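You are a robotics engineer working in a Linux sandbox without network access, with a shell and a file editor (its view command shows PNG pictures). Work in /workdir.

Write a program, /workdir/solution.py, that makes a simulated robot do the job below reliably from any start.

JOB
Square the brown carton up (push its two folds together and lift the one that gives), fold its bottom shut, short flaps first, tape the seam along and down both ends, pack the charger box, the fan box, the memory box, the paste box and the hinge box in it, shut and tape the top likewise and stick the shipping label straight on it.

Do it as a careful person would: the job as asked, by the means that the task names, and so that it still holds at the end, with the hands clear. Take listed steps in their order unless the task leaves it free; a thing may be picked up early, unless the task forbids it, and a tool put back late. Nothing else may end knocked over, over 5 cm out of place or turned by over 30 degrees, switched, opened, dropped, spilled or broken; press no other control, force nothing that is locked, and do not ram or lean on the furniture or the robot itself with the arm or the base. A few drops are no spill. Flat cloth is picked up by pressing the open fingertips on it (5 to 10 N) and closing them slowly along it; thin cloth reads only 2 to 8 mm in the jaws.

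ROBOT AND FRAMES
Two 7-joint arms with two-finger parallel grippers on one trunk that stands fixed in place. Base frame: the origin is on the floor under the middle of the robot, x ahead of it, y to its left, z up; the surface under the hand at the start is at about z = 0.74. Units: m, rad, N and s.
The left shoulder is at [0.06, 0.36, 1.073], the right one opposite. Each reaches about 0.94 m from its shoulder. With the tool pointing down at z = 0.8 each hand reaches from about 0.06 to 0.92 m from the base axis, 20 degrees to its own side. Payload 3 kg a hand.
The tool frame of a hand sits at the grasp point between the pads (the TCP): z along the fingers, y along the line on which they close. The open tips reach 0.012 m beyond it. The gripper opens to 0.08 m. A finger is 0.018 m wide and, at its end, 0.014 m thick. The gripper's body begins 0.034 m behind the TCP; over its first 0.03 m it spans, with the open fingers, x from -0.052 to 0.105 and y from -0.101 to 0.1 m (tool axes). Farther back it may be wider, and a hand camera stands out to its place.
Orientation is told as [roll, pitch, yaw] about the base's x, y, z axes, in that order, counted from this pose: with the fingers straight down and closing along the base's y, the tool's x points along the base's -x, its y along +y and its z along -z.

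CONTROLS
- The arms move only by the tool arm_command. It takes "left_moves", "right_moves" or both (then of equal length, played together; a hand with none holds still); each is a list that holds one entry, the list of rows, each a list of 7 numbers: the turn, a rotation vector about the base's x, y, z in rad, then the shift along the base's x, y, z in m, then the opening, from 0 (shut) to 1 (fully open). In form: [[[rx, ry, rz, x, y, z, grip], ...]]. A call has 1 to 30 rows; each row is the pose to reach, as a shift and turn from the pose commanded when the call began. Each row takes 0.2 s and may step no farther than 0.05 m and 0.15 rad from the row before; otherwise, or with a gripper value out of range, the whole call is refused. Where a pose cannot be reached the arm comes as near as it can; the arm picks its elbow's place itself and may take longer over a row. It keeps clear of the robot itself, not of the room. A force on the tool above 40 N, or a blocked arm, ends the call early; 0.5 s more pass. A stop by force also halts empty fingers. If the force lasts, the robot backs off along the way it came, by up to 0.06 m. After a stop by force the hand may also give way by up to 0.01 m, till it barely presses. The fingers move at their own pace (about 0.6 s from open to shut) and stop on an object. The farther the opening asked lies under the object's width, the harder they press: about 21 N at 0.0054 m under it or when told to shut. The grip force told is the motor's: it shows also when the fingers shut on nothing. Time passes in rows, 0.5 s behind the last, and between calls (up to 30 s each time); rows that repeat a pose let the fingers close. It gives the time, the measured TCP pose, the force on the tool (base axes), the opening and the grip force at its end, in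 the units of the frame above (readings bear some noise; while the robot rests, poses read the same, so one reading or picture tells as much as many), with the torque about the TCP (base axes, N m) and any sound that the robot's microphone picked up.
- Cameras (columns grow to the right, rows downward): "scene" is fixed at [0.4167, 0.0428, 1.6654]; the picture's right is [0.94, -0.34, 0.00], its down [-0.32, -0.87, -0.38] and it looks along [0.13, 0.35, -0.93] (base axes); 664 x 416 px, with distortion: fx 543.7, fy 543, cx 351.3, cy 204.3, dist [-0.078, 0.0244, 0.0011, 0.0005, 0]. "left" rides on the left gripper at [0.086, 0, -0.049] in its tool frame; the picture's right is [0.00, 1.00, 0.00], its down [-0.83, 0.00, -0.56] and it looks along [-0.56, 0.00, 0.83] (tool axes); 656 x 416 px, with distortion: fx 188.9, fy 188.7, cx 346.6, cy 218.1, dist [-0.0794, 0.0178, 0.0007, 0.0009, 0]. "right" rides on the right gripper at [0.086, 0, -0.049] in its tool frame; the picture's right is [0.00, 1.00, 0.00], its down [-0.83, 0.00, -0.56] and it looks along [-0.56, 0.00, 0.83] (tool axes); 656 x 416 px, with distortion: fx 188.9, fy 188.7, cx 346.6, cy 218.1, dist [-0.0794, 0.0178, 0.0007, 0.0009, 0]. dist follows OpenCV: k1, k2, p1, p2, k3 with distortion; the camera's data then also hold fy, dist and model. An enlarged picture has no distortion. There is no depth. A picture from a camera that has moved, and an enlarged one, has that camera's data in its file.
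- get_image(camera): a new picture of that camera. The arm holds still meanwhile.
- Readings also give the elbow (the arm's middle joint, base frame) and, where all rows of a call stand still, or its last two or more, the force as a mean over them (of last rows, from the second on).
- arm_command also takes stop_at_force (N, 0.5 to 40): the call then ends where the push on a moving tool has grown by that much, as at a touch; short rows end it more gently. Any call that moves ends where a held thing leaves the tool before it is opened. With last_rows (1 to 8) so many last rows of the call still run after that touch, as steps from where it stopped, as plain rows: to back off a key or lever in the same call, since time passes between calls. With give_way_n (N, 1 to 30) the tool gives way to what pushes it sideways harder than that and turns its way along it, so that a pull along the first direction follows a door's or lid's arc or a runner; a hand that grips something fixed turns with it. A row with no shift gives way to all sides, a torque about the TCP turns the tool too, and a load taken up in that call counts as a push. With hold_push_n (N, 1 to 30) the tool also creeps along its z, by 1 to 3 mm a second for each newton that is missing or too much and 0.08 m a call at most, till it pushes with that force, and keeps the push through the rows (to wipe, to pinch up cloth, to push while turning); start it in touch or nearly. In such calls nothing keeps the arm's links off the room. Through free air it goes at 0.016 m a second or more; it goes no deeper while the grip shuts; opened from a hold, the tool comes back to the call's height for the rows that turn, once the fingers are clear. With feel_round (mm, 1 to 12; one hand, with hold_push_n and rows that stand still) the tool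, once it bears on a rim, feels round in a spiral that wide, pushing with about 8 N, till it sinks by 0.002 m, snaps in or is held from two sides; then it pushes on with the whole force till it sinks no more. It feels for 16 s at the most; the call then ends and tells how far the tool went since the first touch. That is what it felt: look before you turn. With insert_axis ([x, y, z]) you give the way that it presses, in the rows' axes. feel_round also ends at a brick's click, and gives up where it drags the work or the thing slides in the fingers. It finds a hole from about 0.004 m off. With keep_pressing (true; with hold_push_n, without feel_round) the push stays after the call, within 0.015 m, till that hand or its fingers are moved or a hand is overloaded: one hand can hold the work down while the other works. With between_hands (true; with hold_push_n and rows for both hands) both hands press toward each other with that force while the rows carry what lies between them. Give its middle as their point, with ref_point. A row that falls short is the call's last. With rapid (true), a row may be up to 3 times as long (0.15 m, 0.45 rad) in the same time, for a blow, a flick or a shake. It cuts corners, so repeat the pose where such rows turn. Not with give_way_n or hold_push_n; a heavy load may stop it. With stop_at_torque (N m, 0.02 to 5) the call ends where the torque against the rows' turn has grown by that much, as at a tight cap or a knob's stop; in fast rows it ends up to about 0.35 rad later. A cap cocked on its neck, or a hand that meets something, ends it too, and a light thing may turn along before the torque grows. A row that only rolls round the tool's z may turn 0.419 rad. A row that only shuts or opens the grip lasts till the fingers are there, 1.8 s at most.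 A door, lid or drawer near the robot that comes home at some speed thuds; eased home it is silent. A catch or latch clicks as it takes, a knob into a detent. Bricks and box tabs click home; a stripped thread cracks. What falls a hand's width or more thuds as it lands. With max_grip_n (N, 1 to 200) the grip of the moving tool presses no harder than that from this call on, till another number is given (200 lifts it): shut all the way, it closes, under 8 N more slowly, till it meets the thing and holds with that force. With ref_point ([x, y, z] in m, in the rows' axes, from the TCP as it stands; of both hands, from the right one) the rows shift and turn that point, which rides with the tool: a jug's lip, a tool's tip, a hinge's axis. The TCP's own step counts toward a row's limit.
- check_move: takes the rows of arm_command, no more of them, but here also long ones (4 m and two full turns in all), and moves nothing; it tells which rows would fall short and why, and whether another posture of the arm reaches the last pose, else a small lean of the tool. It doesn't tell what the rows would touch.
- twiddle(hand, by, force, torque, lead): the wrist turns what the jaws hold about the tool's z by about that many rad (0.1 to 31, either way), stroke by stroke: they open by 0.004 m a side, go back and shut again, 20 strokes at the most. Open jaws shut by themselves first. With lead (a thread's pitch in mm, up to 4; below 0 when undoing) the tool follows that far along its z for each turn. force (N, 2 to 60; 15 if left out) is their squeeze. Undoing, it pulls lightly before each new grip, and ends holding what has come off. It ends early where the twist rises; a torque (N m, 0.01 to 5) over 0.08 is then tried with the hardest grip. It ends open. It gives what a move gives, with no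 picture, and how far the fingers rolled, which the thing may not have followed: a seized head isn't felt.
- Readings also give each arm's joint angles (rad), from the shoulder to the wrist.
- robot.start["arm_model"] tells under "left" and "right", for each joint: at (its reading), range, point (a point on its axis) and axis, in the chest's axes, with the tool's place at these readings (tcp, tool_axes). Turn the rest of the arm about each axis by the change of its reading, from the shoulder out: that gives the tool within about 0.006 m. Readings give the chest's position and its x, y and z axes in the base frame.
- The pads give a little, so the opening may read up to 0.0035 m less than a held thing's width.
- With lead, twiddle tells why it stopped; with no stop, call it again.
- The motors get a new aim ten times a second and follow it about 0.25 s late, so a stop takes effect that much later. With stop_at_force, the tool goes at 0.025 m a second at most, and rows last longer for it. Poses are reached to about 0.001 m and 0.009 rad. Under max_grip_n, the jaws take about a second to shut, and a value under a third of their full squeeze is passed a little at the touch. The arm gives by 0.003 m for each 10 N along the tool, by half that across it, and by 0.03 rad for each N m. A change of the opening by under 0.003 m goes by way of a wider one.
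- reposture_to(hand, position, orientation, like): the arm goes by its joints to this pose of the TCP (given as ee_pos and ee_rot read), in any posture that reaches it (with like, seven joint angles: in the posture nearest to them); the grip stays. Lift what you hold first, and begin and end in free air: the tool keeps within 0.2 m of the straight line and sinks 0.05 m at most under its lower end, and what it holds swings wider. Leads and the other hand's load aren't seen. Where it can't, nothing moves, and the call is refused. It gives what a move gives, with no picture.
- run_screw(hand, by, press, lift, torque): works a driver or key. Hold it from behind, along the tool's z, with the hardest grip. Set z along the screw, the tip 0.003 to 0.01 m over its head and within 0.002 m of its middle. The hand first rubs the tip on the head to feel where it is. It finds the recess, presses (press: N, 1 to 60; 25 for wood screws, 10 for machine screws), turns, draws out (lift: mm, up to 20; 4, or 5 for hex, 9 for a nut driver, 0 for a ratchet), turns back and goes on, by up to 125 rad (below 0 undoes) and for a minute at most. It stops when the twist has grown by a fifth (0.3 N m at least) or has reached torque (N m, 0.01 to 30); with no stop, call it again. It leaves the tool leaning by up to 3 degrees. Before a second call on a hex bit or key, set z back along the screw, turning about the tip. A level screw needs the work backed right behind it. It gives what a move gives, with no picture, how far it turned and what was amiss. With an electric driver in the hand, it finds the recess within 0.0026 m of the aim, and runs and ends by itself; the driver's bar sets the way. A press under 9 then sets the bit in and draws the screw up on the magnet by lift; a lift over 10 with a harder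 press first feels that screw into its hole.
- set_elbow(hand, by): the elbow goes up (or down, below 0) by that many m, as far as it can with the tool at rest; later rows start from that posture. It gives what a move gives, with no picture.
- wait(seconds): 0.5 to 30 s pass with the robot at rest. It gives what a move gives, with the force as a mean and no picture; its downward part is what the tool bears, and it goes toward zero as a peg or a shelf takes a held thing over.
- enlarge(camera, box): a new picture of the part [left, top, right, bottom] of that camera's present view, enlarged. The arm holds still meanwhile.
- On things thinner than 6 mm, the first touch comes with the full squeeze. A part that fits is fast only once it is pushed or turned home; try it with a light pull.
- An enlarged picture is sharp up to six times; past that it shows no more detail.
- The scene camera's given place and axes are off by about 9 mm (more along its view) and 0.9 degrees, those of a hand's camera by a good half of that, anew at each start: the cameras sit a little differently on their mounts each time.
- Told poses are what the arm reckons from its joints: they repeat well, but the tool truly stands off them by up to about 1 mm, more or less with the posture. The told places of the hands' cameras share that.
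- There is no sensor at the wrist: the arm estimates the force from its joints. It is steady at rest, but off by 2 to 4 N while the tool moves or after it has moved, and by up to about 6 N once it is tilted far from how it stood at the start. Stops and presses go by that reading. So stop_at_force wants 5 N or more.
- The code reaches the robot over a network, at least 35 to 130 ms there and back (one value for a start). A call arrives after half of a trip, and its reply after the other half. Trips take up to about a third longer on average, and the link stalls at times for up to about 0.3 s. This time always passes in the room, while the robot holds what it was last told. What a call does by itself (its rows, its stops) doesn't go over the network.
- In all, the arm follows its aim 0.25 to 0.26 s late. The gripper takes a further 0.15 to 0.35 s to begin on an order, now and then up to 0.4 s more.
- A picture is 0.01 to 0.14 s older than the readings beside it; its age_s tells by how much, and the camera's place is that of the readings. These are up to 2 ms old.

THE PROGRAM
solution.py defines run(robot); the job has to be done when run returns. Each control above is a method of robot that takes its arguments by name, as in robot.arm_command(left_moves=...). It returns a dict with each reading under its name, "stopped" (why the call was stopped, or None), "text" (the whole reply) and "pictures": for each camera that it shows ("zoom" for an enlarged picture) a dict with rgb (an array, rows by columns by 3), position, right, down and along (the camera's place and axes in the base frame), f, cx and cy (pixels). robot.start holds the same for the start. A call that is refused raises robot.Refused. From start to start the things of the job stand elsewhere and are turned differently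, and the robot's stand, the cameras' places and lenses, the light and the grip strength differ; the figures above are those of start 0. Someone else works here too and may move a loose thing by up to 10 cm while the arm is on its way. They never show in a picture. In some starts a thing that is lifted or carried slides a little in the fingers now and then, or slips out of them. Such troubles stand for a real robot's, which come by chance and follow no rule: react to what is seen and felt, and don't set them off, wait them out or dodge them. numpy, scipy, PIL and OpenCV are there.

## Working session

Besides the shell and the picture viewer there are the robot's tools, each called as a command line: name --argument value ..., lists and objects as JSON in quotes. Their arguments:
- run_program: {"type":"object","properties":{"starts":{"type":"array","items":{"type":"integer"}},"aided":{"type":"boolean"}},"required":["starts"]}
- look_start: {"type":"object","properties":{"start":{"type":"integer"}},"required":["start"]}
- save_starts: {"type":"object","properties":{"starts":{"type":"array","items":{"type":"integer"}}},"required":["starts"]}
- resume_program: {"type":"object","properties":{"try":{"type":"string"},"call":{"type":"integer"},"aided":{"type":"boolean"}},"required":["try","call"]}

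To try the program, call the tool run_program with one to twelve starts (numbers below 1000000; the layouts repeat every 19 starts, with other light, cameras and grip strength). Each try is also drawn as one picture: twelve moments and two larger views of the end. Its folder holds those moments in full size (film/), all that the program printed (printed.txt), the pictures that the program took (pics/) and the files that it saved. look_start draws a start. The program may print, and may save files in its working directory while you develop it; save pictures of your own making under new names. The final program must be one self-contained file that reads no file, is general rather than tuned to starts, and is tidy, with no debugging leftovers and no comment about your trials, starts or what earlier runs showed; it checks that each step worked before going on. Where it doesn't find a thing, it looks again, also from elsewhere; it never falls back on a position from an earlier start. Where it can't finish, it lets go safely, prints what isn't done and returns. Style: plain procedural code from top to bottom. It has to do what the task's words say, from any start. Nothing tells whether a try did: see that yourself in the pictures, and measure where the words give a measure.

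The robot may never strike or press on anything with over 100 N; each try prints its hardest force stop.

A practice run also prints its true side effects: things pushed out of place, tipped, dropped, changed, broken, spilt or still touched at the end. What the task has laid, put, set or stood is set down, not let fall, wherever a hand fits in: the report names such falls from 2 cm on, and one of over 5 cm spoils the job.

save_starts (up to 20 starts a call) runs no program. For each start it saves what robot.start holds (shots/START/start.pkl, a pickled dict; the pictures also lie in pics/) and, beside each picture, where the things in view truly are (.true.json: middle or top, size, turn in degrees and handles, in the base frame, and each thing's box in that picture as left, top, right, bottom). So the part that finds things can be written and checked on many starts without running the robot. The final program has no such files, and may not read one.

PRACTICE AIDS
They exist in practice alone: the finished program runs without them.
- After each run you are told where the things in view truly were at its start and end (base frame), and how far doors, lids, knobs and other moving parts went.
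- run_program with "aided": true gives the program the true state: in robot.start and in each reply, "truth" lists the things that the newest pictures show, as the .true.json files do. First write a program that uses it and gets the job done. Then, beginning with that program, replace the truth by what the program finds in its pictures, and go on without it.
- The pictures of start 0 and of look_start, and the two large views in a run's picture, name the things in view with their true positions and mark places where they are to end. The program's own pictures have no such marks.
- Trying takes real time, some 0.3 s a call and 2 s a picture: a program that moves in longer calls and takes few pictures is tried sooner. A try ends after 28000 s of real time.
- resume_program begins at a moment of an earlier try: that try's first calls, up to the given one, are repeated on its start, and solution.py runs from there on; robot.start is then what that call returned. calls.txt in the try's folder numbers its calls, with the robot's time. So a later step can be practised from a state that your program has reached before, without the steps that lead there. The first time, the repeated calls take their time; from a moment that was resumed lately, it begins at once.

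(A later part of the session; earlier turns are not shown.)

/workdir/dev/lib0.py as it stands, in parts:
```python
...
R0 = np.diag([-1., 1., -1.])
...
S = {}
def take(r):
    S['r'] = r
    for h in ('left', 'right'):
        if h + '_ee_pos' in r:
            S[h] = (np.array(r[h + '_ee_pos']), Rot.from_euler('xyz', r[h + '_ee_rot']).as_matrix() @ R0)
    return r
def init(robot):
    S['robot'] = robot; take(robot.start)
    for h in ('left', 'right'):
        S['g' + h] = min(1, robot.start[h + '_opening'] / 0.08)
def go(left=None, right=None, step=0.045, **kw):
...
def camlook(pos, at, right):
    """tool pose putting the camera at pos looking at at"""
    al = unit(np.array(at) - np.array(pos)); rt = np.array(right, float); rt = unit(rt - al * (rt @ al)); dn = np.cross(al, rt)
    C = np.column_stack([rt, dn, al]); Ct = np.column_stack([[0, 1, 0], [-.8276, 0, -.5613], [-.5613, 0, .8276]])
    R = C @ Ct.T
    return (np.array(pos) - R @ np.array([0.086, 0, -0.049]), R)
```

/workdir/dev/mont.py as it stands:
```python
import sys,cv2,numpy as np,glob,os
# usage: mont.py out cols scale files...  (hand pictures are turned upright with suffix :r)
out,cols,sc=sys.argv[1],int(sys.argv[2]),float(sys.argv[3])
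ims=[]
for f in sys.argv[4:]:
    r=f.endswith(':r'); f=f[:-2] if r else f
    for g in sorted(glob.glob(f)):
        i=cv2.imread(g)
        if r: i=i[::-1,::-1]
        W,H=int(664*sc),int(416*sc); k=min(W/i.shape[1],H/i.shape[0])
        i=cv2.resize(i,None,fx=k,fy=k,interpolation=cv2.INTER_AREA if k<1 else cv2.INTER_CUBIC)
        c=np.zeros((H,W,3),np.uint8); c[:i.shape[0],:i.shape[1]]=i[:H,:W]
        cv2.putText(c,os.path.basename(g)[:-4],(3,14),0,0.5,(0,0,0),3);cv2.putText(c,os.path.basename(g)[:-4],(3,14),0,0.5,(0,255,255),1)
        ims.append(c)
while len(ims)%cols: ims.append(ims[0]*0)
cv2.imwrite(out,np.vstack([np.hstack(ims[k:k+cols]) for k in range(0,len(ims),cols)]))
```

View /workdir/v/a.png

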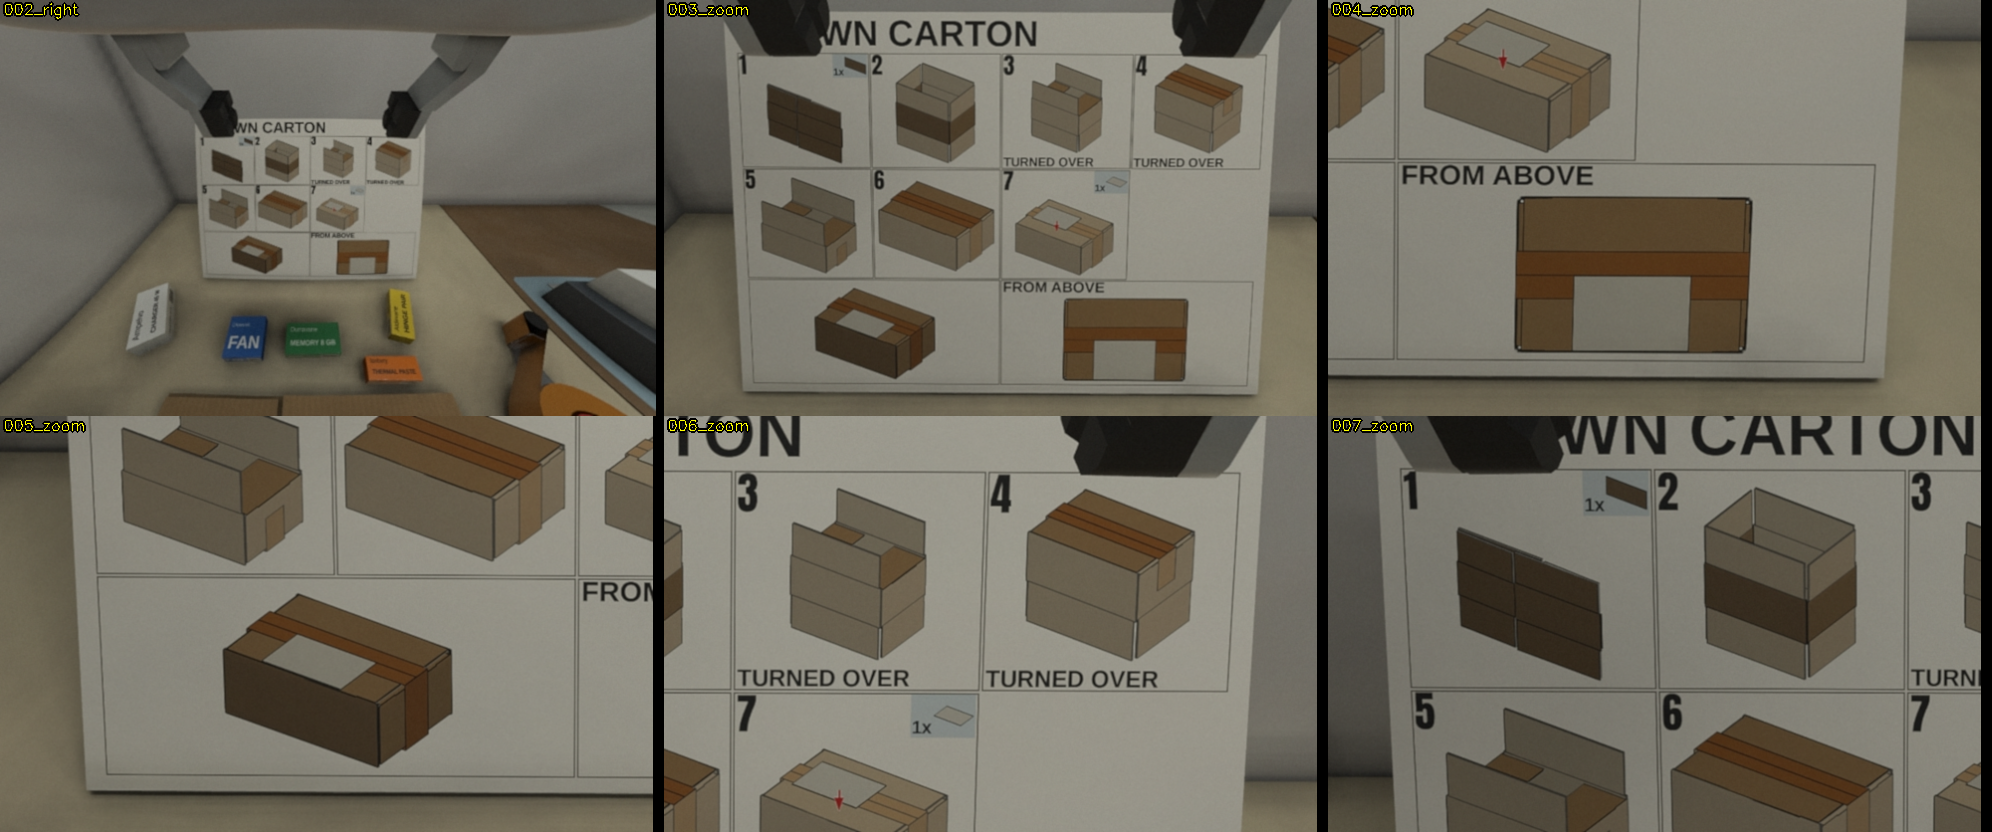

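View /workdir/v/b.png

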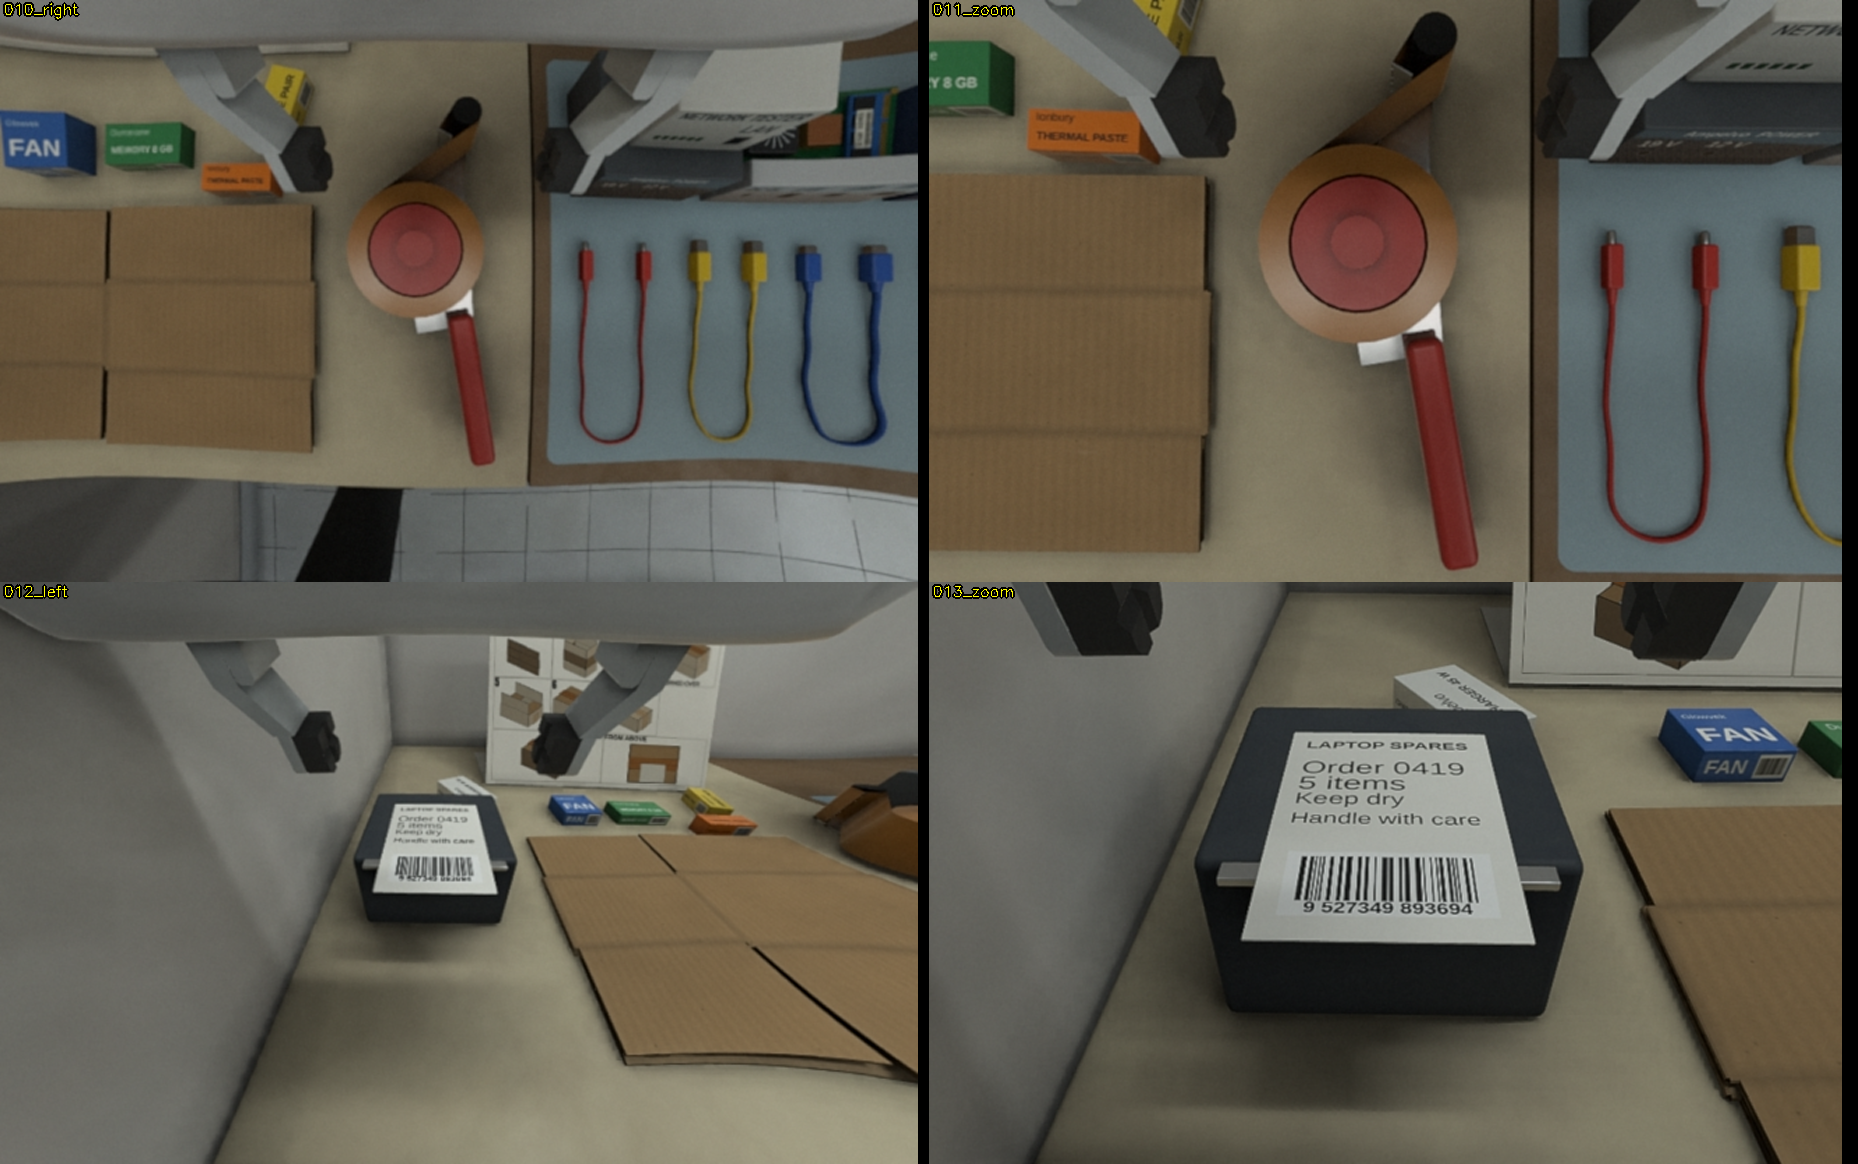

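```bash
cd /workdir; cat >> dev/lib0.py <<'EOF'
def truth(r=None, only='carton'):
    r = r or S['r']
    for t in r.get('truth', []):
        if only in t['name']:
            print('   T', t['name'].replace('brown carton','C'), {k: v for k, v in t.items() if k in ('centre','top','now','yaw','tilt','pivot','axis','size')})
def path(left=None, right=None, **kw):
    T = {h: t for h, t in (('left', left), ('right', right)) if t is not None}
    a = {}
    for h, L in T.items():
        p, R = S[h]; rows = []
        for t in L:
            if len(t) > 2: S['g' + h] = t[2]
            rows.append([*Rot.from_matrix(t[1] @ R.T).as_rotvec(), *(np.array(t[0]) - p), S['g' + h]])
        a[h + '_moves'] = [rows]
    r = take(S['robot'].arm_command(**a, **kw))
    for h, L in T.items():
        print(h, 'err', np.round(S[h][0] - L[-1][0], 4), 'F', r[h + '_force'], 'q', r.get(h + '_joint angles'), r['stopped'])
    return r
def pic(c):
    r = S['robot'].get_image(camera=c); return r
EOF
cat dev/lib0.py > solution.py; cat >> solution.py <<'EOF'
def run(robot):
    init(robot)
    go(left=([0.45,0.40,1.05],R0), right=camlook([0.675,-0.185,0.96],[0.6751,-0.185,0.74],[0,1,0]))
    pic('right'); robot.enlarge(camera='right', box=[281,175,411,260])
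    go(right=camlook([0.70,-0.06,0.90],[0.68,-0.18,0.77],[1,0,0]))
    pic('right'); robot.enlarge(camera='right', box=[266,165,426,270])
    go(right=([0.65,-0.16,1.0],R0))
    go(right=camlook([0.60,-0.28,0.90],[0.66,-0.18,0.77],[-1,0.6,0]))
    pic('right'); robot.enlarge(camera='right', box=[266,165,426,270])
    go(right=([0.55,-0.06,1.0],R0))
    pic('left')
    go(left=([0.513,0.34,0.9],R0,0), right=([0.513,-0.062,0.9],R0,0))
    pic('scene'); pic('left'); pic('right')
EOF
```

```text
(no output)
```

run_program --starts '[1]'

```text
start 1: the program ran to its end; ended at 16 s after 16 calls; force stops 0; side effects: none; picture: runs/003_start1/film.png
truly, at the start (base frame, m): charger box middle [0.722, 0.395, 0.755], turned 28.0 degrees; brown carton inside top [0.473, 0.215, 0.818], turned -90.0 degrees; fan box middle [0.698, 0.235, 0.751], turned -88.0 degrees; memory box middle [0.698, 0.135, 0.749], turned -89.0 degrees; paste box middle [0.659, 0.029, 0.752], turned -92.0 degrees; hinge box middle [0.731, -0.008, 0.752], turned -15.0 degrees; shipping label middle [0.523, 0.44, 0.815], turned -90.0 degrees; brown carton back top flap middle [0.597, 0.065, 0.751], turned to 0.0 degrees (shut 90.0, open 0.0); brown carton back wall middle [0.513, 0.065, 0.751], turned to 178.0 degrees (shut 90.0, open 0.0); red tape gun middle [0.552, -0.161, 0.769], turned 10.0 degrees; carton leaflet middle [0.897, 0.14, 0.873], turned -90.0 degrees; brown carton front top flap middle [0.597, 0.215, 0.742], turned to 0.0 degrees (shut 90.0, open 0.0); label feeder middle [0.549, 0.44, 0.777], turned -90.0 degrees; brown carton back bottom flap middle [0.429, 0.065, 0.751], turned to 0.0 degrees (shut 90.0, open 0.0); brown carton left top flap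 middle [0.593, 0.25, 0.748], turned to 0.0 degrees (shut 90.0, open 0.0); brown carton left wall middle [0.513, 0.25, 0.748], turned to 2.0 degrees (shut 90.0, open 0.0)
truly, at the end (base frame, m): brown carton middle [0.513, 0.215, 0.742], turned -90.0 degrees; charger box middle [0.722, 0.395, 0.755], turned 28.0 degrees; brown carton inside top [0.473, 0.215, 0.818], turned -90.0 degrees; fan box middle [0.698, 0.235, 0.751], turned -88.0 degrees; memory box middle [0.698, 0.135, 0.749], turned -89.0 degrees; paste box middle [0.659, 0.029, 0.752], turned -92.0 degrees; hinge box middle [0.731, -0.008, 0.752], turned -15.0 degrees; shipping label middle [0.523, 0.44, 0.815], turned -90.0 degrees; label feeder middle [0.549, 0.44, 0.777], turned -90.0 degrees; red tape gun middle [0.552, -0.161, 0.769], turned 10.0 degrees; brown carton left wall middle [0.513, 0.25, 0.748], turned to 2.0 degrees (shut 90.0, open 0.0); brown carton left bottom flap middle [0.433, 0.25, 0.748], turned to 0.0 degrees (shut 90.0, open 0.0); brown carton left top flap middle [0.593, 0.25, 0.748], turned to 0.0 degrees (shut 90.0, open 0.0); brown carton back wall middle [0.513, 0.065, 0.751], turned to 178.0 degrees (shut 90.0, open 0.0); brown carton right bottom flap middle [0.433, 0.03, 0.744], turned to -0.0 degrees (shut 90.0, open 0.0); brown carton back top flap middle [0.597, 0.065, 0.751], turned to 0.0 degrees (shut 90.0, open 0.0)
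truly, parts that move: brown carton back top flap turns from 90 (shut) to 0 (open) degrees: 0 at the start, 0 to 0 on the way, 0 at the end; brown carton back wall turns from 90 (shut) to 0 (open) degrees: 178 at the start, 178 to 178 on the way, 178 at the end; brown carton front top flap turns from 90 (shut) to 0 (open) degrees: 0 at the start, 0 to 0 on the way, 0 at the end; brown carton back bottom flap turns from 90 (shut) to 0 (open) degrees: 0 at the start, 0 to 0 on the way, 0 at the end; brown carton left top flap turns from 90 (shut) to 0 (open) degrees: 0 at the start, 0 to 0 on the way, 0 at the end; brown carton left wall turns from 90 (shut) to 0 (open) degrees: 2 at the start, 2 to 2 on the way, 2 at the end; brown carton left bottom flap turns from 90 (shut) to 0 (open) degrees: 0 at the start, 0 to 0 on the way, 0 at the end; brown carton right top flap turns from 90 (shut) to 0 (open) degrees: -0 at the start, -0 to -0 on the way, -0 at the end
left err [ 0.0003  0.     -0.0001] F [-0.7, 1.7, -0.5] q [-0.169, -0.454, 0.065, 2.59, 0.033, 1.004, -0.131] None
right err [-0.0012 -0.0002 -0.0004] F [1.6, -0.1, 0.5] q [0.195, 1.288, 0.08, 0.475, 0.059, 1.958, 0.246] None
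right err [ 0.0014 -0.0007  0.0009] F [1.7, -0.9, -1.1] q [0.623, 0.696, -0.337, 1.618, 0.131, 0.993, 1.909] None
right err [-0.0006  0.0017 -0.0008] F [0.4, -1.4, -0.9] q [0.398, 0.291, -0.073, 1.873, 0.023, 0.977, 0.311] None
right err [ 0.0001 -0.0003 -0.    ] F [0.2, -0.6, -1.8] q [0.131, 0.443, 0.122, 2.08, 0.093, 0.524, -0.867] None
right err [ 0.     -0.0008 -0.0002] F [0.0, -1.1, -2.4] q [0.517, 0.155, 0.033, 2.061, -0.002, 0.929, 0.553] None
left err [-0.0003  0.0001  0.    ] F [0.7, 2.3, -1.1] q [-0.119, 0.023, 0.162, 2.553, -0.009, 0.565, 0.052] None
right err [ 0.0002 -0.0001 -0.0004] F [-0.5, -1.2, -0.1] q [0.532, 0.237, 0.049, 2.25, -0.017, 0.653, 0.588] None
```

```bash
cd /workdir; ls runs/003_start1/pics/*.png; python3 dev/mont.py v/a.png 3 0.95 'runs/003_start1/pics/*zoom.png:r' 'runs/003_start1/pics/01[4-6]*.png'
```

```text
runs/003_start1/pics/000_left.png
runs/003_start1/pics/000_right.png
runs/003_start1/pics/000_scene.png
runs/003_start1/pics/002_right.png
runs/003_start1/pics/003_zoom.png
runs/003_start1/pics/006_right.png
runs/003_start1/pics/007_zoom.png
runs/003_start1/pics/011_right.png
runs/003_start1/pics/012_zoom.png
runs/003_start1/pics/014_left.png
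runs/003_start1/pics/016_scene.png
runs/003_start1/pics/017_left.png
runs/003_start1/pics/018_right.png
```

View /workdir/v/a.png

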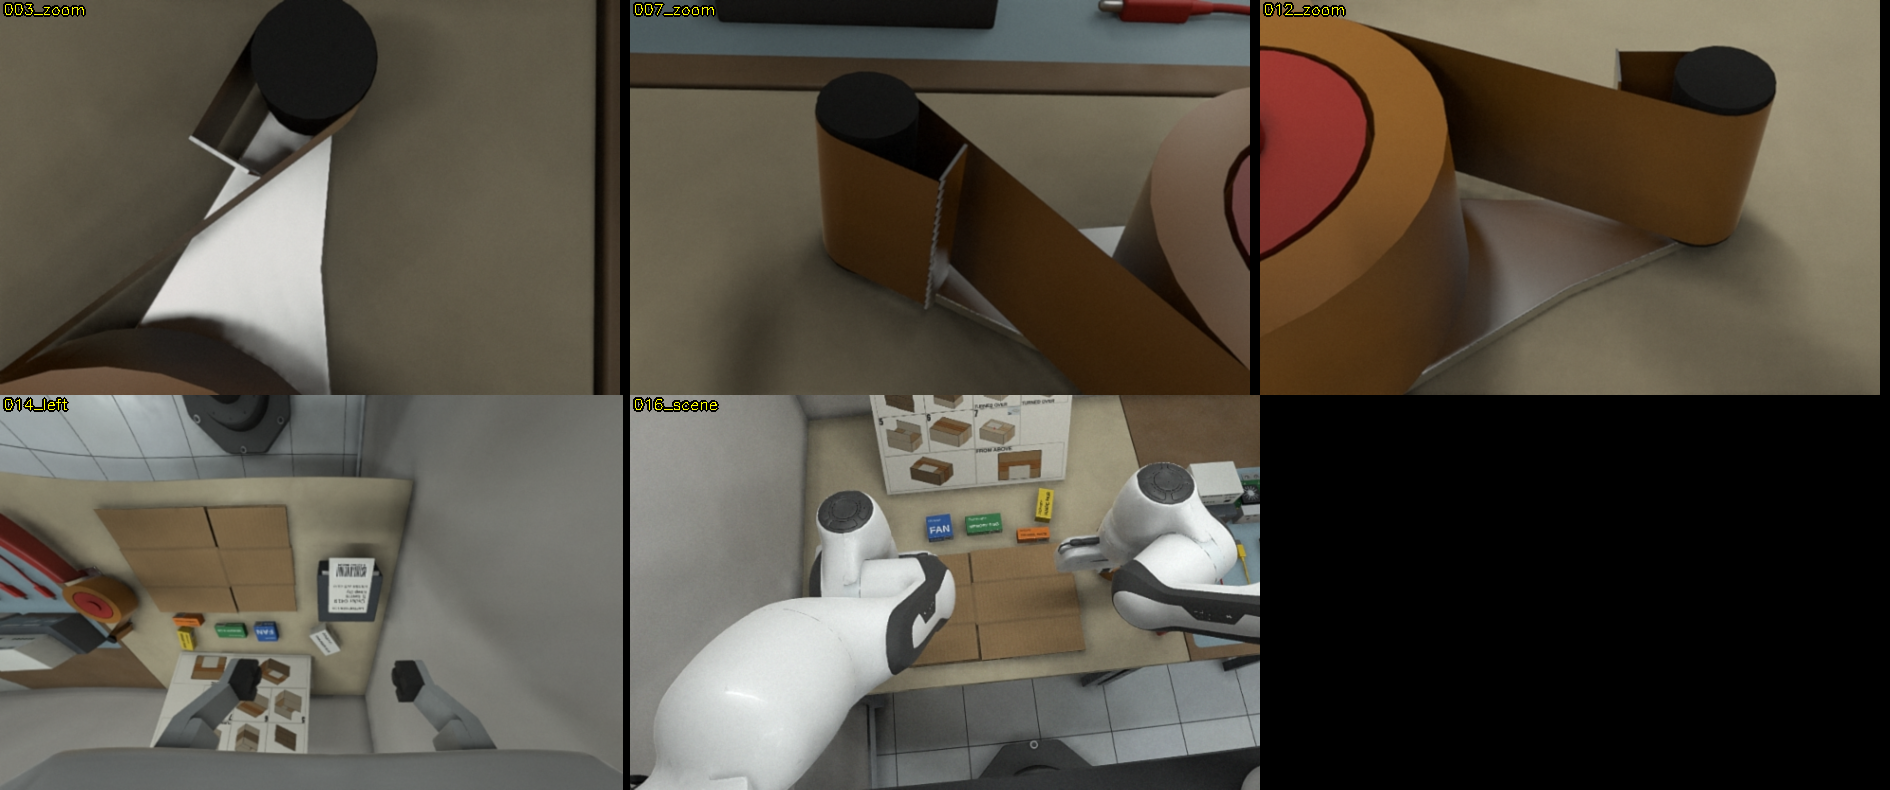

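```bash
cd /workdir; cat > dev/geo.py <<'EOF'
import numpy as np, cv2, json
def load(f):
    c=json.load(open(f[:-4]+'.json')); c={k:(np.array(v) if isinstance(v,list) else v) for k,v in c.items()}
    c['rgb']=cv2.imread(f)[:,:,::-1].copy(); return c
def proj(c,P):
    P=np.asarray(P,float); d=P-c['position']; z=d@c['along']; x=d@c['right']/z; y=d@c['down']/z
    if 'dist' in c:
        k1,k2,p1,p2,k3=c['dist']; r2=x*x+y*y; s=1+k1*r2+k2*r2*r2+k3*r2**3
        x,y=x*s+2*p1*x*y+p2*(r2+2*x*x),y*s+p1*(r2+2*y*y)+2*p2*x*y
    return np.stack([c['f']*x+c['cx'],c.get('fy',c['f'])*y+c['cy']],-1)
def ray(c,uv):
    K=np.array([[c['f'],0,c['cx']],[0,c.get('fy',c['f']),c['cy']],[0,0,1.]])
    n=cv2.undistortPointsIter(np.array(uv,float).reshape(-1,1,2),K,np.array(c.get('dist',np.zeros(5)),float),None,None,(3,50,1e-9)).reshape(-1,2)
    return n[:,:1]*c['right']+n[:,1:]*c['down']+c['along']
def atz(c,uv,z):
    d=ray(c,uv); return c['position']+d*((z-c['position'][2])/d[:,2:])
def ortho(c,o,ex,ey,xr,yr,res,grid=0.01):
    xs=np.arange(xr[0],xr[1],res); ys=np.arange(yr[1],yr[0],-res)
    P=np.array(o)+xs[None,:,None]*np.array(ex)+ys[:,None,None]*np.array(ey)
    uv=proj(c,P).astype(np.float32); im=cv2.remap(c['rgb'],uv[...,0],uv[...,1],cv2.INTER_LINEAR)[:,:,::-1].copy()
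    if grid:
        ov=im.copy()
        for x in np.arange(np.ceil(xr[0]/grid)*grid,xr[1],grid):
            u=int(round((x-xr[0])/res)); cv2.line(ov,(u,0),(u,9999),(255,255,0),1); cv2.putText(im,'%d'%round(x*1000),(u+1,10),0,.35,(0,255,255),1)
        for y in np.arange(np.ceil(yr[0]/grid)*grid,yr[1],grid):
            u=int(round((yr[1]-y)/res)); cv2.line(ov,(0,u),(9999,u),(255,255,0),1); cv2.putText(im,'%d'%round(y*1000),(1,u-1),0,.35,(0,255,255),1)
        im=cv2.addWeighted(im,.8,ov,.2,0)
    return im
EOF
python3 - <<'EOF'
import sys; sys.path.insert(0,'dev')
from geo import *
a=np.radians(10); ex=[np.cos(a),np.sin(a),0]; ey=[-np.sin(a),np.cos(a),0]
c=load('runs/002_start1/pics/011_zoom.png')
A=ortho(c,[0.552,-0.161,0.795],ex,ey,(-.19,.17),(-.08,.08),0.0003)
c=load('runs/003_start1/pics/003_zoom.png')
B=ortho(c,[0.552,-0.161,0.795],ex,ey,(.03,.17),(-.08,.0),0.14/1200)
cv2.imwrite('v/a.png',np.vstack([A[:,:1200],B[:,:1200]]))
EOF
```

```text
(no output)
```

View /workdir/v/a.png

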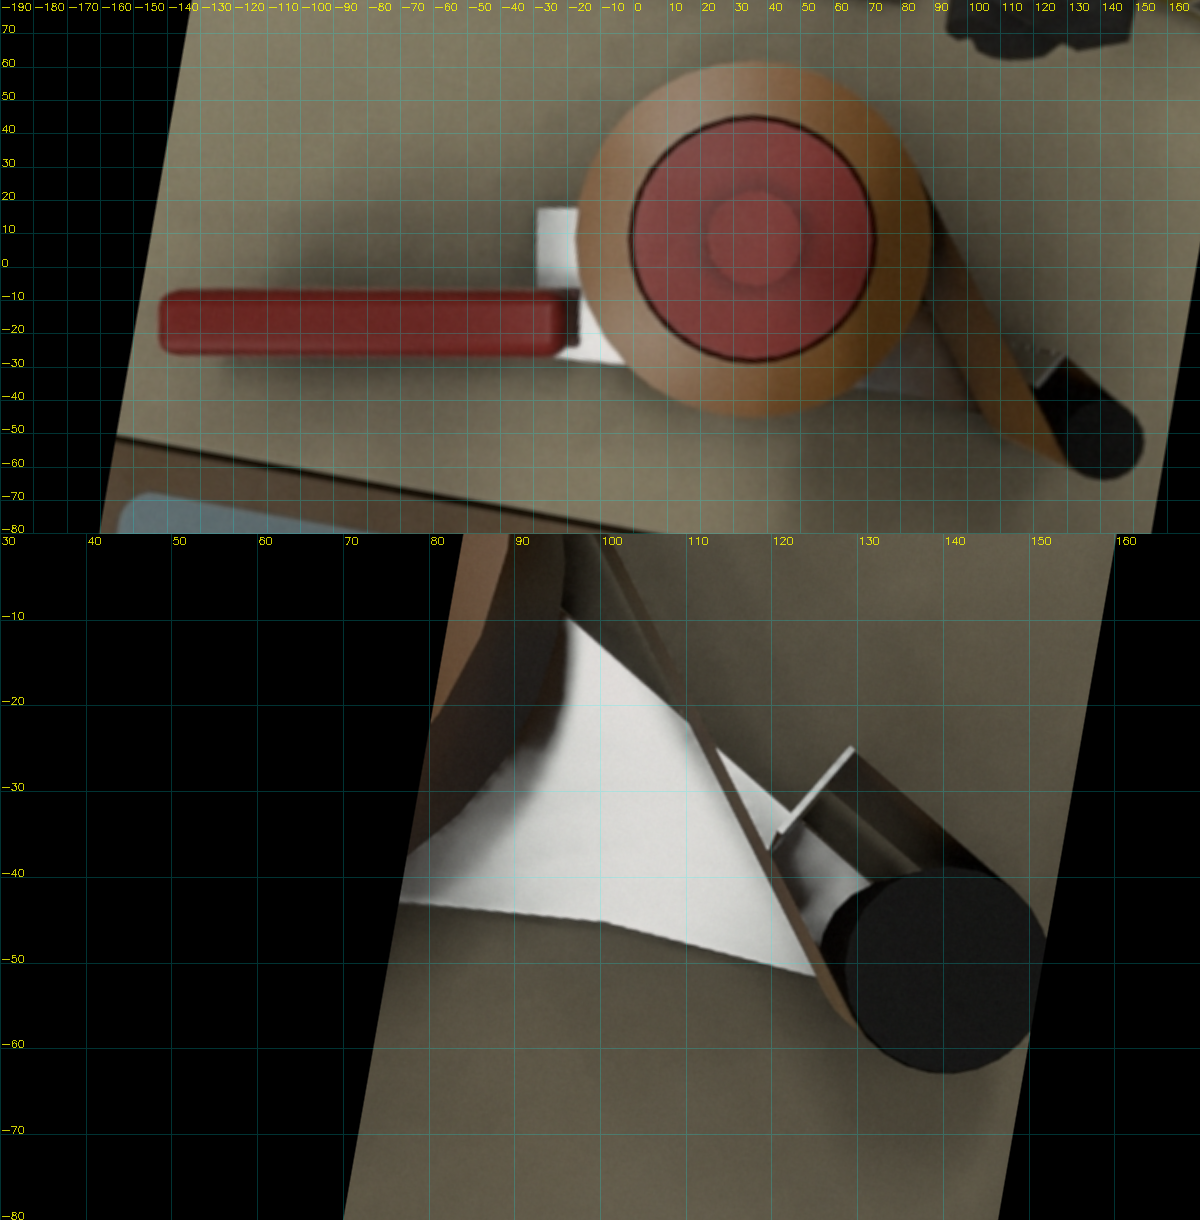

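```bash
cd /workdir
cat > dev/lib.py <<'EOF'
import numpy as np, cv2, pickle, json
from scipy.spatial.transform import Rotation as Rot
np.set_printoptions(precision=4, suppress=True, linewidth=200)
R0 = np.diag([-1., 1., -1.])
A = lambda *v: np.array(v, float)
X, Y, Z = np.eye(3)
def rv(v): return Rot.from_rotvec(np.asarray(v, float)).as_matrix()
def Rx(d): return rv([np.radians(d), 0, 0])
def Ry(d): return rv([0, np.radians(d), 0])
def Rz(d): return rv([0, 0, np.radians(d)])
def sind(d): return np.sin(np.radians(d))
def cosd(d): return np.cos(np.radians(d))
def unit(v):
    v = np.asarray(v, float); return v / np.linalg.norm(v)
def frame(z, y):
    z = unit(z); y = np.asarray(y, float); y = unit(y - z * (y @ z))
    return np.column_stack([np.cross(y, z), y, z])
def aim(z, x):
    return frame(z, np.cross(z, x))
S = {}; CMD = {}; HANDS = ('left', 'right')
LOG = open('log.txt', 'w')
def log(*a):
    print(*a, file=LOG, flush=True)
def take(r):
    S['r'] = r; S['n'] = S.get('n', -1) + 1
    for h in HANDS:
        if h + '_ee_pos' in r:
            S[h] = (np.array(r[h + '_ee_pos']), Rot.from_euler('xyz', r[h + '_ee_rot']).as_matrix() @ R0)
            S['q' + h] = np.array(r[h + '_joint angles']); S['F' + h] = np.array(r[h + '_force']); S['o' + h] = r[h + '_opening']
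    return r
def init(robot, grips=None):
    S['robot'] = robot; take(robot.start)
    if 'left' not in S: take(robot.wait(seconds=0.5))
    for i, h in enumerate(HANDS):
        CMD[h] = (*S[h], (0 if S['r'][h + '_grasp_force'] > 3 else min(1, S['o' + h] / 0.08)) if grips is None else grips[i])
def sync(h): CMD[h] = (*S[h], CMD[h][2])
def move(left=None, right=None, v=0.2, w=0.7, **kw):
    T = {h: (t if isinstance(t, list) else [t]) for h, t in (('left', left), ('right', right)) if t is not None}
    m = max(len(t) for t in T.values()); last = dict(CMD); rows = {h: [] for h in T}
    for k in range(m):
        D = {}; n = 1
        for h, L in T.items():
            t = L[min(k, len(L) - 1)]; p, R, g = last[h]
            t = (np.array(t[0], float), t[1], t[2] if len(t) > 2 else g)
            d = t[0] - p; o = Rot.from_matrix(t[1] @ R.T).as_rotvec(); D[h] = (p, R, d, o, t[2]); last[h] = t
            n = max(n, int(np.ceil(max(np.linalg.norm(d) / (v * .2), np.linalg.norm(o) / (w * .2)) - 1e-6)))
        for h, (p, R, d, o, g) in D.items():
            rows[h] += [(p + d * i / n, rv(o * i / n) @ R, g) for i in range(1, n + 1)]
    N = len(next(iter(rows.values())))
    for s in range(0, N, 30):
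        a = {}
        for h in T:
            p, R, g = CMD[h]
            a[h + '_moves'] = [[[*map(float, Rot.from_matrix(t[1] @ R.T).as_rotvec()), *map(float, t[0] - p), float(t[2])] for t in rows[h][s:s + 30]]]
        r = take(S['robot'].arm_command(**a, **kw))
        for h in T:
            t = rows[h][s:s + 30][-1]; CMD[h] = t
            e = S[h][0] - t[0]; ea = np.linalg.norm(Rot.from_matrix(t[1] @ S[h][1].T).as_rotvec())
            log('#%d t%.0f' % (S['n'], r['time_s']), h[0], 'p', S[h][0], 'err', np.round(e * 1000, 1), '%.1f' % np.degrees(ea), 'F', r[h + '_force'], 'o', r[h + '_opening'], 'q', np.round(S['q' + h], 2), r['stopped'] or '')
            if r['stopped'] or np.linalg.norm(e) > 0.015 or ea > 0.1 or 'hold_push_n' in kw or 'give_way_n' in kw: sync(h)
        for k in r:
            if not any(x in k for x in ('_ee_', '_force', 'torque', 'opening', 'joint', 'elbow', 'chest', 'truth', 'pictures', 'text', 'time_s', 'stopped')): log('    ', k, r[k])
        if r['stopped']: break
    return r
def rel(h, d, g=None):
    p, R, g0 = CMD[h]; return (p + np.array(d, float), R, g0 if g is None else g)
def grip(h, g, **kw):
    return move(**{h: [rel(h, [0, 0, 0], g)] * 2}, **kw)
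def camlook(pos, at, right):
    al = unit(np.array(at) - np.array(pos)); rt = np.array(right, float); rt = unit(rt - al * (rt @ al)); dn = np.cross(al, rt)
    C = np.column_stack([rt, dn, al]); Ct = np.column_stack([[0, 1, 0], [-.8276, 0, -.5613], [-.5613, 0, .8276]])
    R = Rot.from_matrix(C @ Ct.T).as_matrix()
    return (np.array(pos) - R @ np.array([0.086, 0, -0.049]), R)
TR = {}
def pic(*cams, show='carton'):
    T = {}
    for c in cams:
        r = S['robot'].get_image(camera=c); S['n'] += 1
        for t in r.get('truth', []): T[t['name'].replace('brown carton', 'C')] = t
    TR.update(T)
    log('  pic#%d' % S['n'], ' '.join('%s=%s' % (''.join(w[0] for w in n.split()[1:]), t['now']) for n, t in sorted(T.items()) if 'now' in t))
    for n, t in T.items():
        if n in ('C', 'C inside') or (show != 'carton' and any(s in n for s in show.split())):
            log('     ', n, t.get('centre', t.get('top')), 'yaw', t.get('yaw'), 'tilt', t.get('tilt'), t.get('foot_top_z', ''))
    return r
def zoom(c, box):
    S['n'] += 1; return S['robot'].enlarge(camera=c, box=box)
def wait(s):
    r = take(S['robot'].wait(seconds=s)); log('#%d wait' % S['n'], 'FL', r['left_force'], r['left_ft_torque'], 'FR', r['right_force'], r['right_ft_torque']); return r
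def repost(h, p, R, like=None):
    kw = {} if like is None else {'like': [float(x) for x in like]}
    r = take(S['robot'].reposture_to(hand=h, position=[float(x) for x in p], orientation=[float(x) for x in Rot.from_matrix(R @ R0.T).as_euler('xyz')], **kw)); sync(h)
    log('#%d repost' % S['n'], h, S[h][0], S['q' + h], r['stopped'] or ''); return r
EOF
cat dev/lib.py > solution.py; cat >> solution.py <<'EOF'
def run(robot):
    init(robot)
    RL = aim(-Z, Y); RR = aim(-Z, -Y)
    move(left=([0.513,0.28,0.80],R0,0), right=([0.513,0.03,0.80],R0,0))
    wait(.5)
    for z in (0.768,0.764,0.761,0.758):
        move(left=([0.513,0.28,z-0.002],R0,0), right=([0.513,0.03,z],R0,0), v=0.05); wait(.5)
    pic('scene')
    move(left=rel('left',[-0.09,-0.01,0]), right=rel('right',[-0.09,-0.01,0]), v=0.08)
    move(left=rel('left',[0,0,0.12]), right=rel('right',[0,0,0.12]))
    pic('scene','left')
    c = A(*TR['C inside']['top']) + A(0.04,0,0); x = c[0]; yl = c[1]+0.11; yr = yl-0.37
    move(left=([x,yl+0.018,0.88],RL,0.5), right=([x,yr-0.018,0.88],RR,0.5))
    move(left=([x,yl+0.018,0.754],RL), right=([x,yr-0.018,0.754],RR), v=0.1)
    wait(.5); pic('scene','left','right')
    move(left=([x,yl+0.010,0.754],RL), right=([x,yr-0.010,0.754],RR), v=0.02); wait(.5)
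    move(left=([x,yl+0.009,0.754],RL), right=([x,yr-0.009,0.754],RR), v=0.02); wait(.5)
    pic('left','right')
    def arc(a): return (A(x, yr+0.15-0.15*cosd(a)-0.009, 0.754+0.15*(sind(a)-sind(2))), RR)
    move(right=[arc(a) for a in range(4,21,2)]); wait(.5); pic('scene','right')
    move(right=[arc(a) for a in range(22,61,2)]); wait(.5); pic('scene','right')
    move(right=[arc(a) for a in range(62,91,2)], left=[([x,yl+0.009+max(0,0.025-0.046/np.tan(np.radians(a))),0.754],RL) for a in range(62,91,2)]); wait(.5); pic('scene','right','left')
    move(right=rel('right',[0,-0.1,0]), v=0.05); pic('scene','right'); wait(5); pic('scene')
EOF
```

```text
(no output)
```

run_program --starts '[1]' --aided true

```text
start 1: the program ran to its end; ended at 48 s after 45 calls; force stops 1, the hardest at 42 N; side effects: px label feed is still touched; picture: runs/004_start1/film.png
truly, at the start (base frame, m): charger box middle [0.722, 0.395, 0.755], turned 28.0 degrees; brown carton inside top [0.473, 0.215, 0.818], turned -90.0 degrees; fan box middle [0.698, 0.235, 0.751], turned -88.0 degrees; memory box middle [0.698, 0.135, 0.749], turned -89.0 degrees; paste box middle [0.659, 0.029, 0.752], turned -92.0 degrees; hinge box middle [0.731, -0.008, 0.752], turned -15.0 degrees; shipping label middle [0.523, 0.44, 0.815], turned -90.0 degrees; brown carton back top flap middle [0.597, 0.065, 0.751], turned to 0.0 degrees (shut 90.0, open 0.0); brown carton back wall middle [0.513, 0.065, 0.751], turned to 178.0 degrees (shut 90.0, open 0.0); red tape gun middle [0.552, -0.161, 0.769], turned 10.0 degrees; carton leaflet middle [0.897, 0.14, 0.873], turned -90.0 degrees; brown carton front top flap middle [0.597, 0.215, 0.742], turned to 0.0 degrees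 (shut 90.0, open 0.0); label feeder middle [0.549, 0.44, 0.777], turned -90.0 degrees; brown carton back bottom flap middle [0.429, 0.065, 0.751], turned to 0.0 degrees (shut 90.0, open 0.0); brown carton left top flap middle [0.593, 0.25, 0.748], turned to 0.0 degrees (shut 90.0, open 0.0); brown carton left wall middle [0.513, 0.25, 0.748], turned to 2.0 degrees (shut 90.0, open 0.0)
truly, at the end (base frame, m): brown carton middle [0.426, 0.215, 0.742], turned -89.0 degrees; charger box middle [0.722, 0.395, 0.755], turned 28.0 degrees; brown carton inside top [0.386, 0.214, 0.818], turned -89.0 degrees; fan box middle [0.698, 0.235, 0.751], turned -88.0 degrees; memory box middle [0.698, 0.135, 0.749], turned -89.0 degrees; paste box middle [0.659, 0.029, 0.752], turned -92.0 degrees; hinge box middle [0.731, -0.008, 0.752], turned -15.0 degrees; shipping label middle [0.523, 0.44, 0.815], turned -90.0 degrees; brown carton left wall middle [0.425, 0.25, 0.748], turned to 2.0 degrees (shut 90.0, open 0.0); brown carton left top flap middle [0.505, 0.251, 0.748], turned to 0.1 degrees (shut 90.0, open 0.0); brown carton left bottom flap middle [0.346, 0.249, 0.748], turned to 0.1 degrees (shut 90.0, open 0.0); label feeder middle [0.549, 0.44, 0.777], turned -90.0 degrees; brown carton right wall middle [0.429, 0.03, 0.744], turned to 2.0 degrees (shut 90.0, open 0.0); brown carton front top flap middle [0.51, 0.216, 0.742], turned to 0.1 degrees (shut 90.0, open 0.0); brown carton back wall middle [0.428, 0.065, 0.751], turned to 178.0 degrees (shut 90.0, open 0.0); brown carton front bottom flap middle [0.342, 0.214, 0.742], turned to 0.1 degrees (shut 90.0, open 0.0)
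truly, parts that move: brown carton back top flap turns from 90 (shut) to 0 (open) degrees: 0 at the start, 0 to 0 on the way, 0 at the end; brown carton back wall turns from 90 (shut) to 0 (open) degrees: 178 at the start, 178 to 178 on the way, 178 at the end; brown carton front top flap turns from 90 (shut) to 0 (open) degrees: 0 at the start, 0 to 0.1 on the way, 0.1 at the end; brown carton back bottom flap turns from 90 (shut) to 0 (open) degrees: 0 at the start, 0 to 0.3 on the way, 0.3 at the end; brown carton left top flap turns from 90 (shut) to 0 (open) degrees: 0 at the start, 0 to 0.1 on the way, 0.1 at the end; brown carton left wall turns from 90 (shut) to 0 (open) degrees: 2 at the start, 2 to 2 on the way, 2 at the end; brown carton left bottom flap turns from 90 (shut) to 0 (open) degrees: 0 at the start, 0 to 0.1 on the way, 0.1 at the end; brown carton front bottom flap turns from 90 (shut) to 0 (open) degrees: 0 at the start, 0 to 0.1 on the way, 0.1 at the end
```

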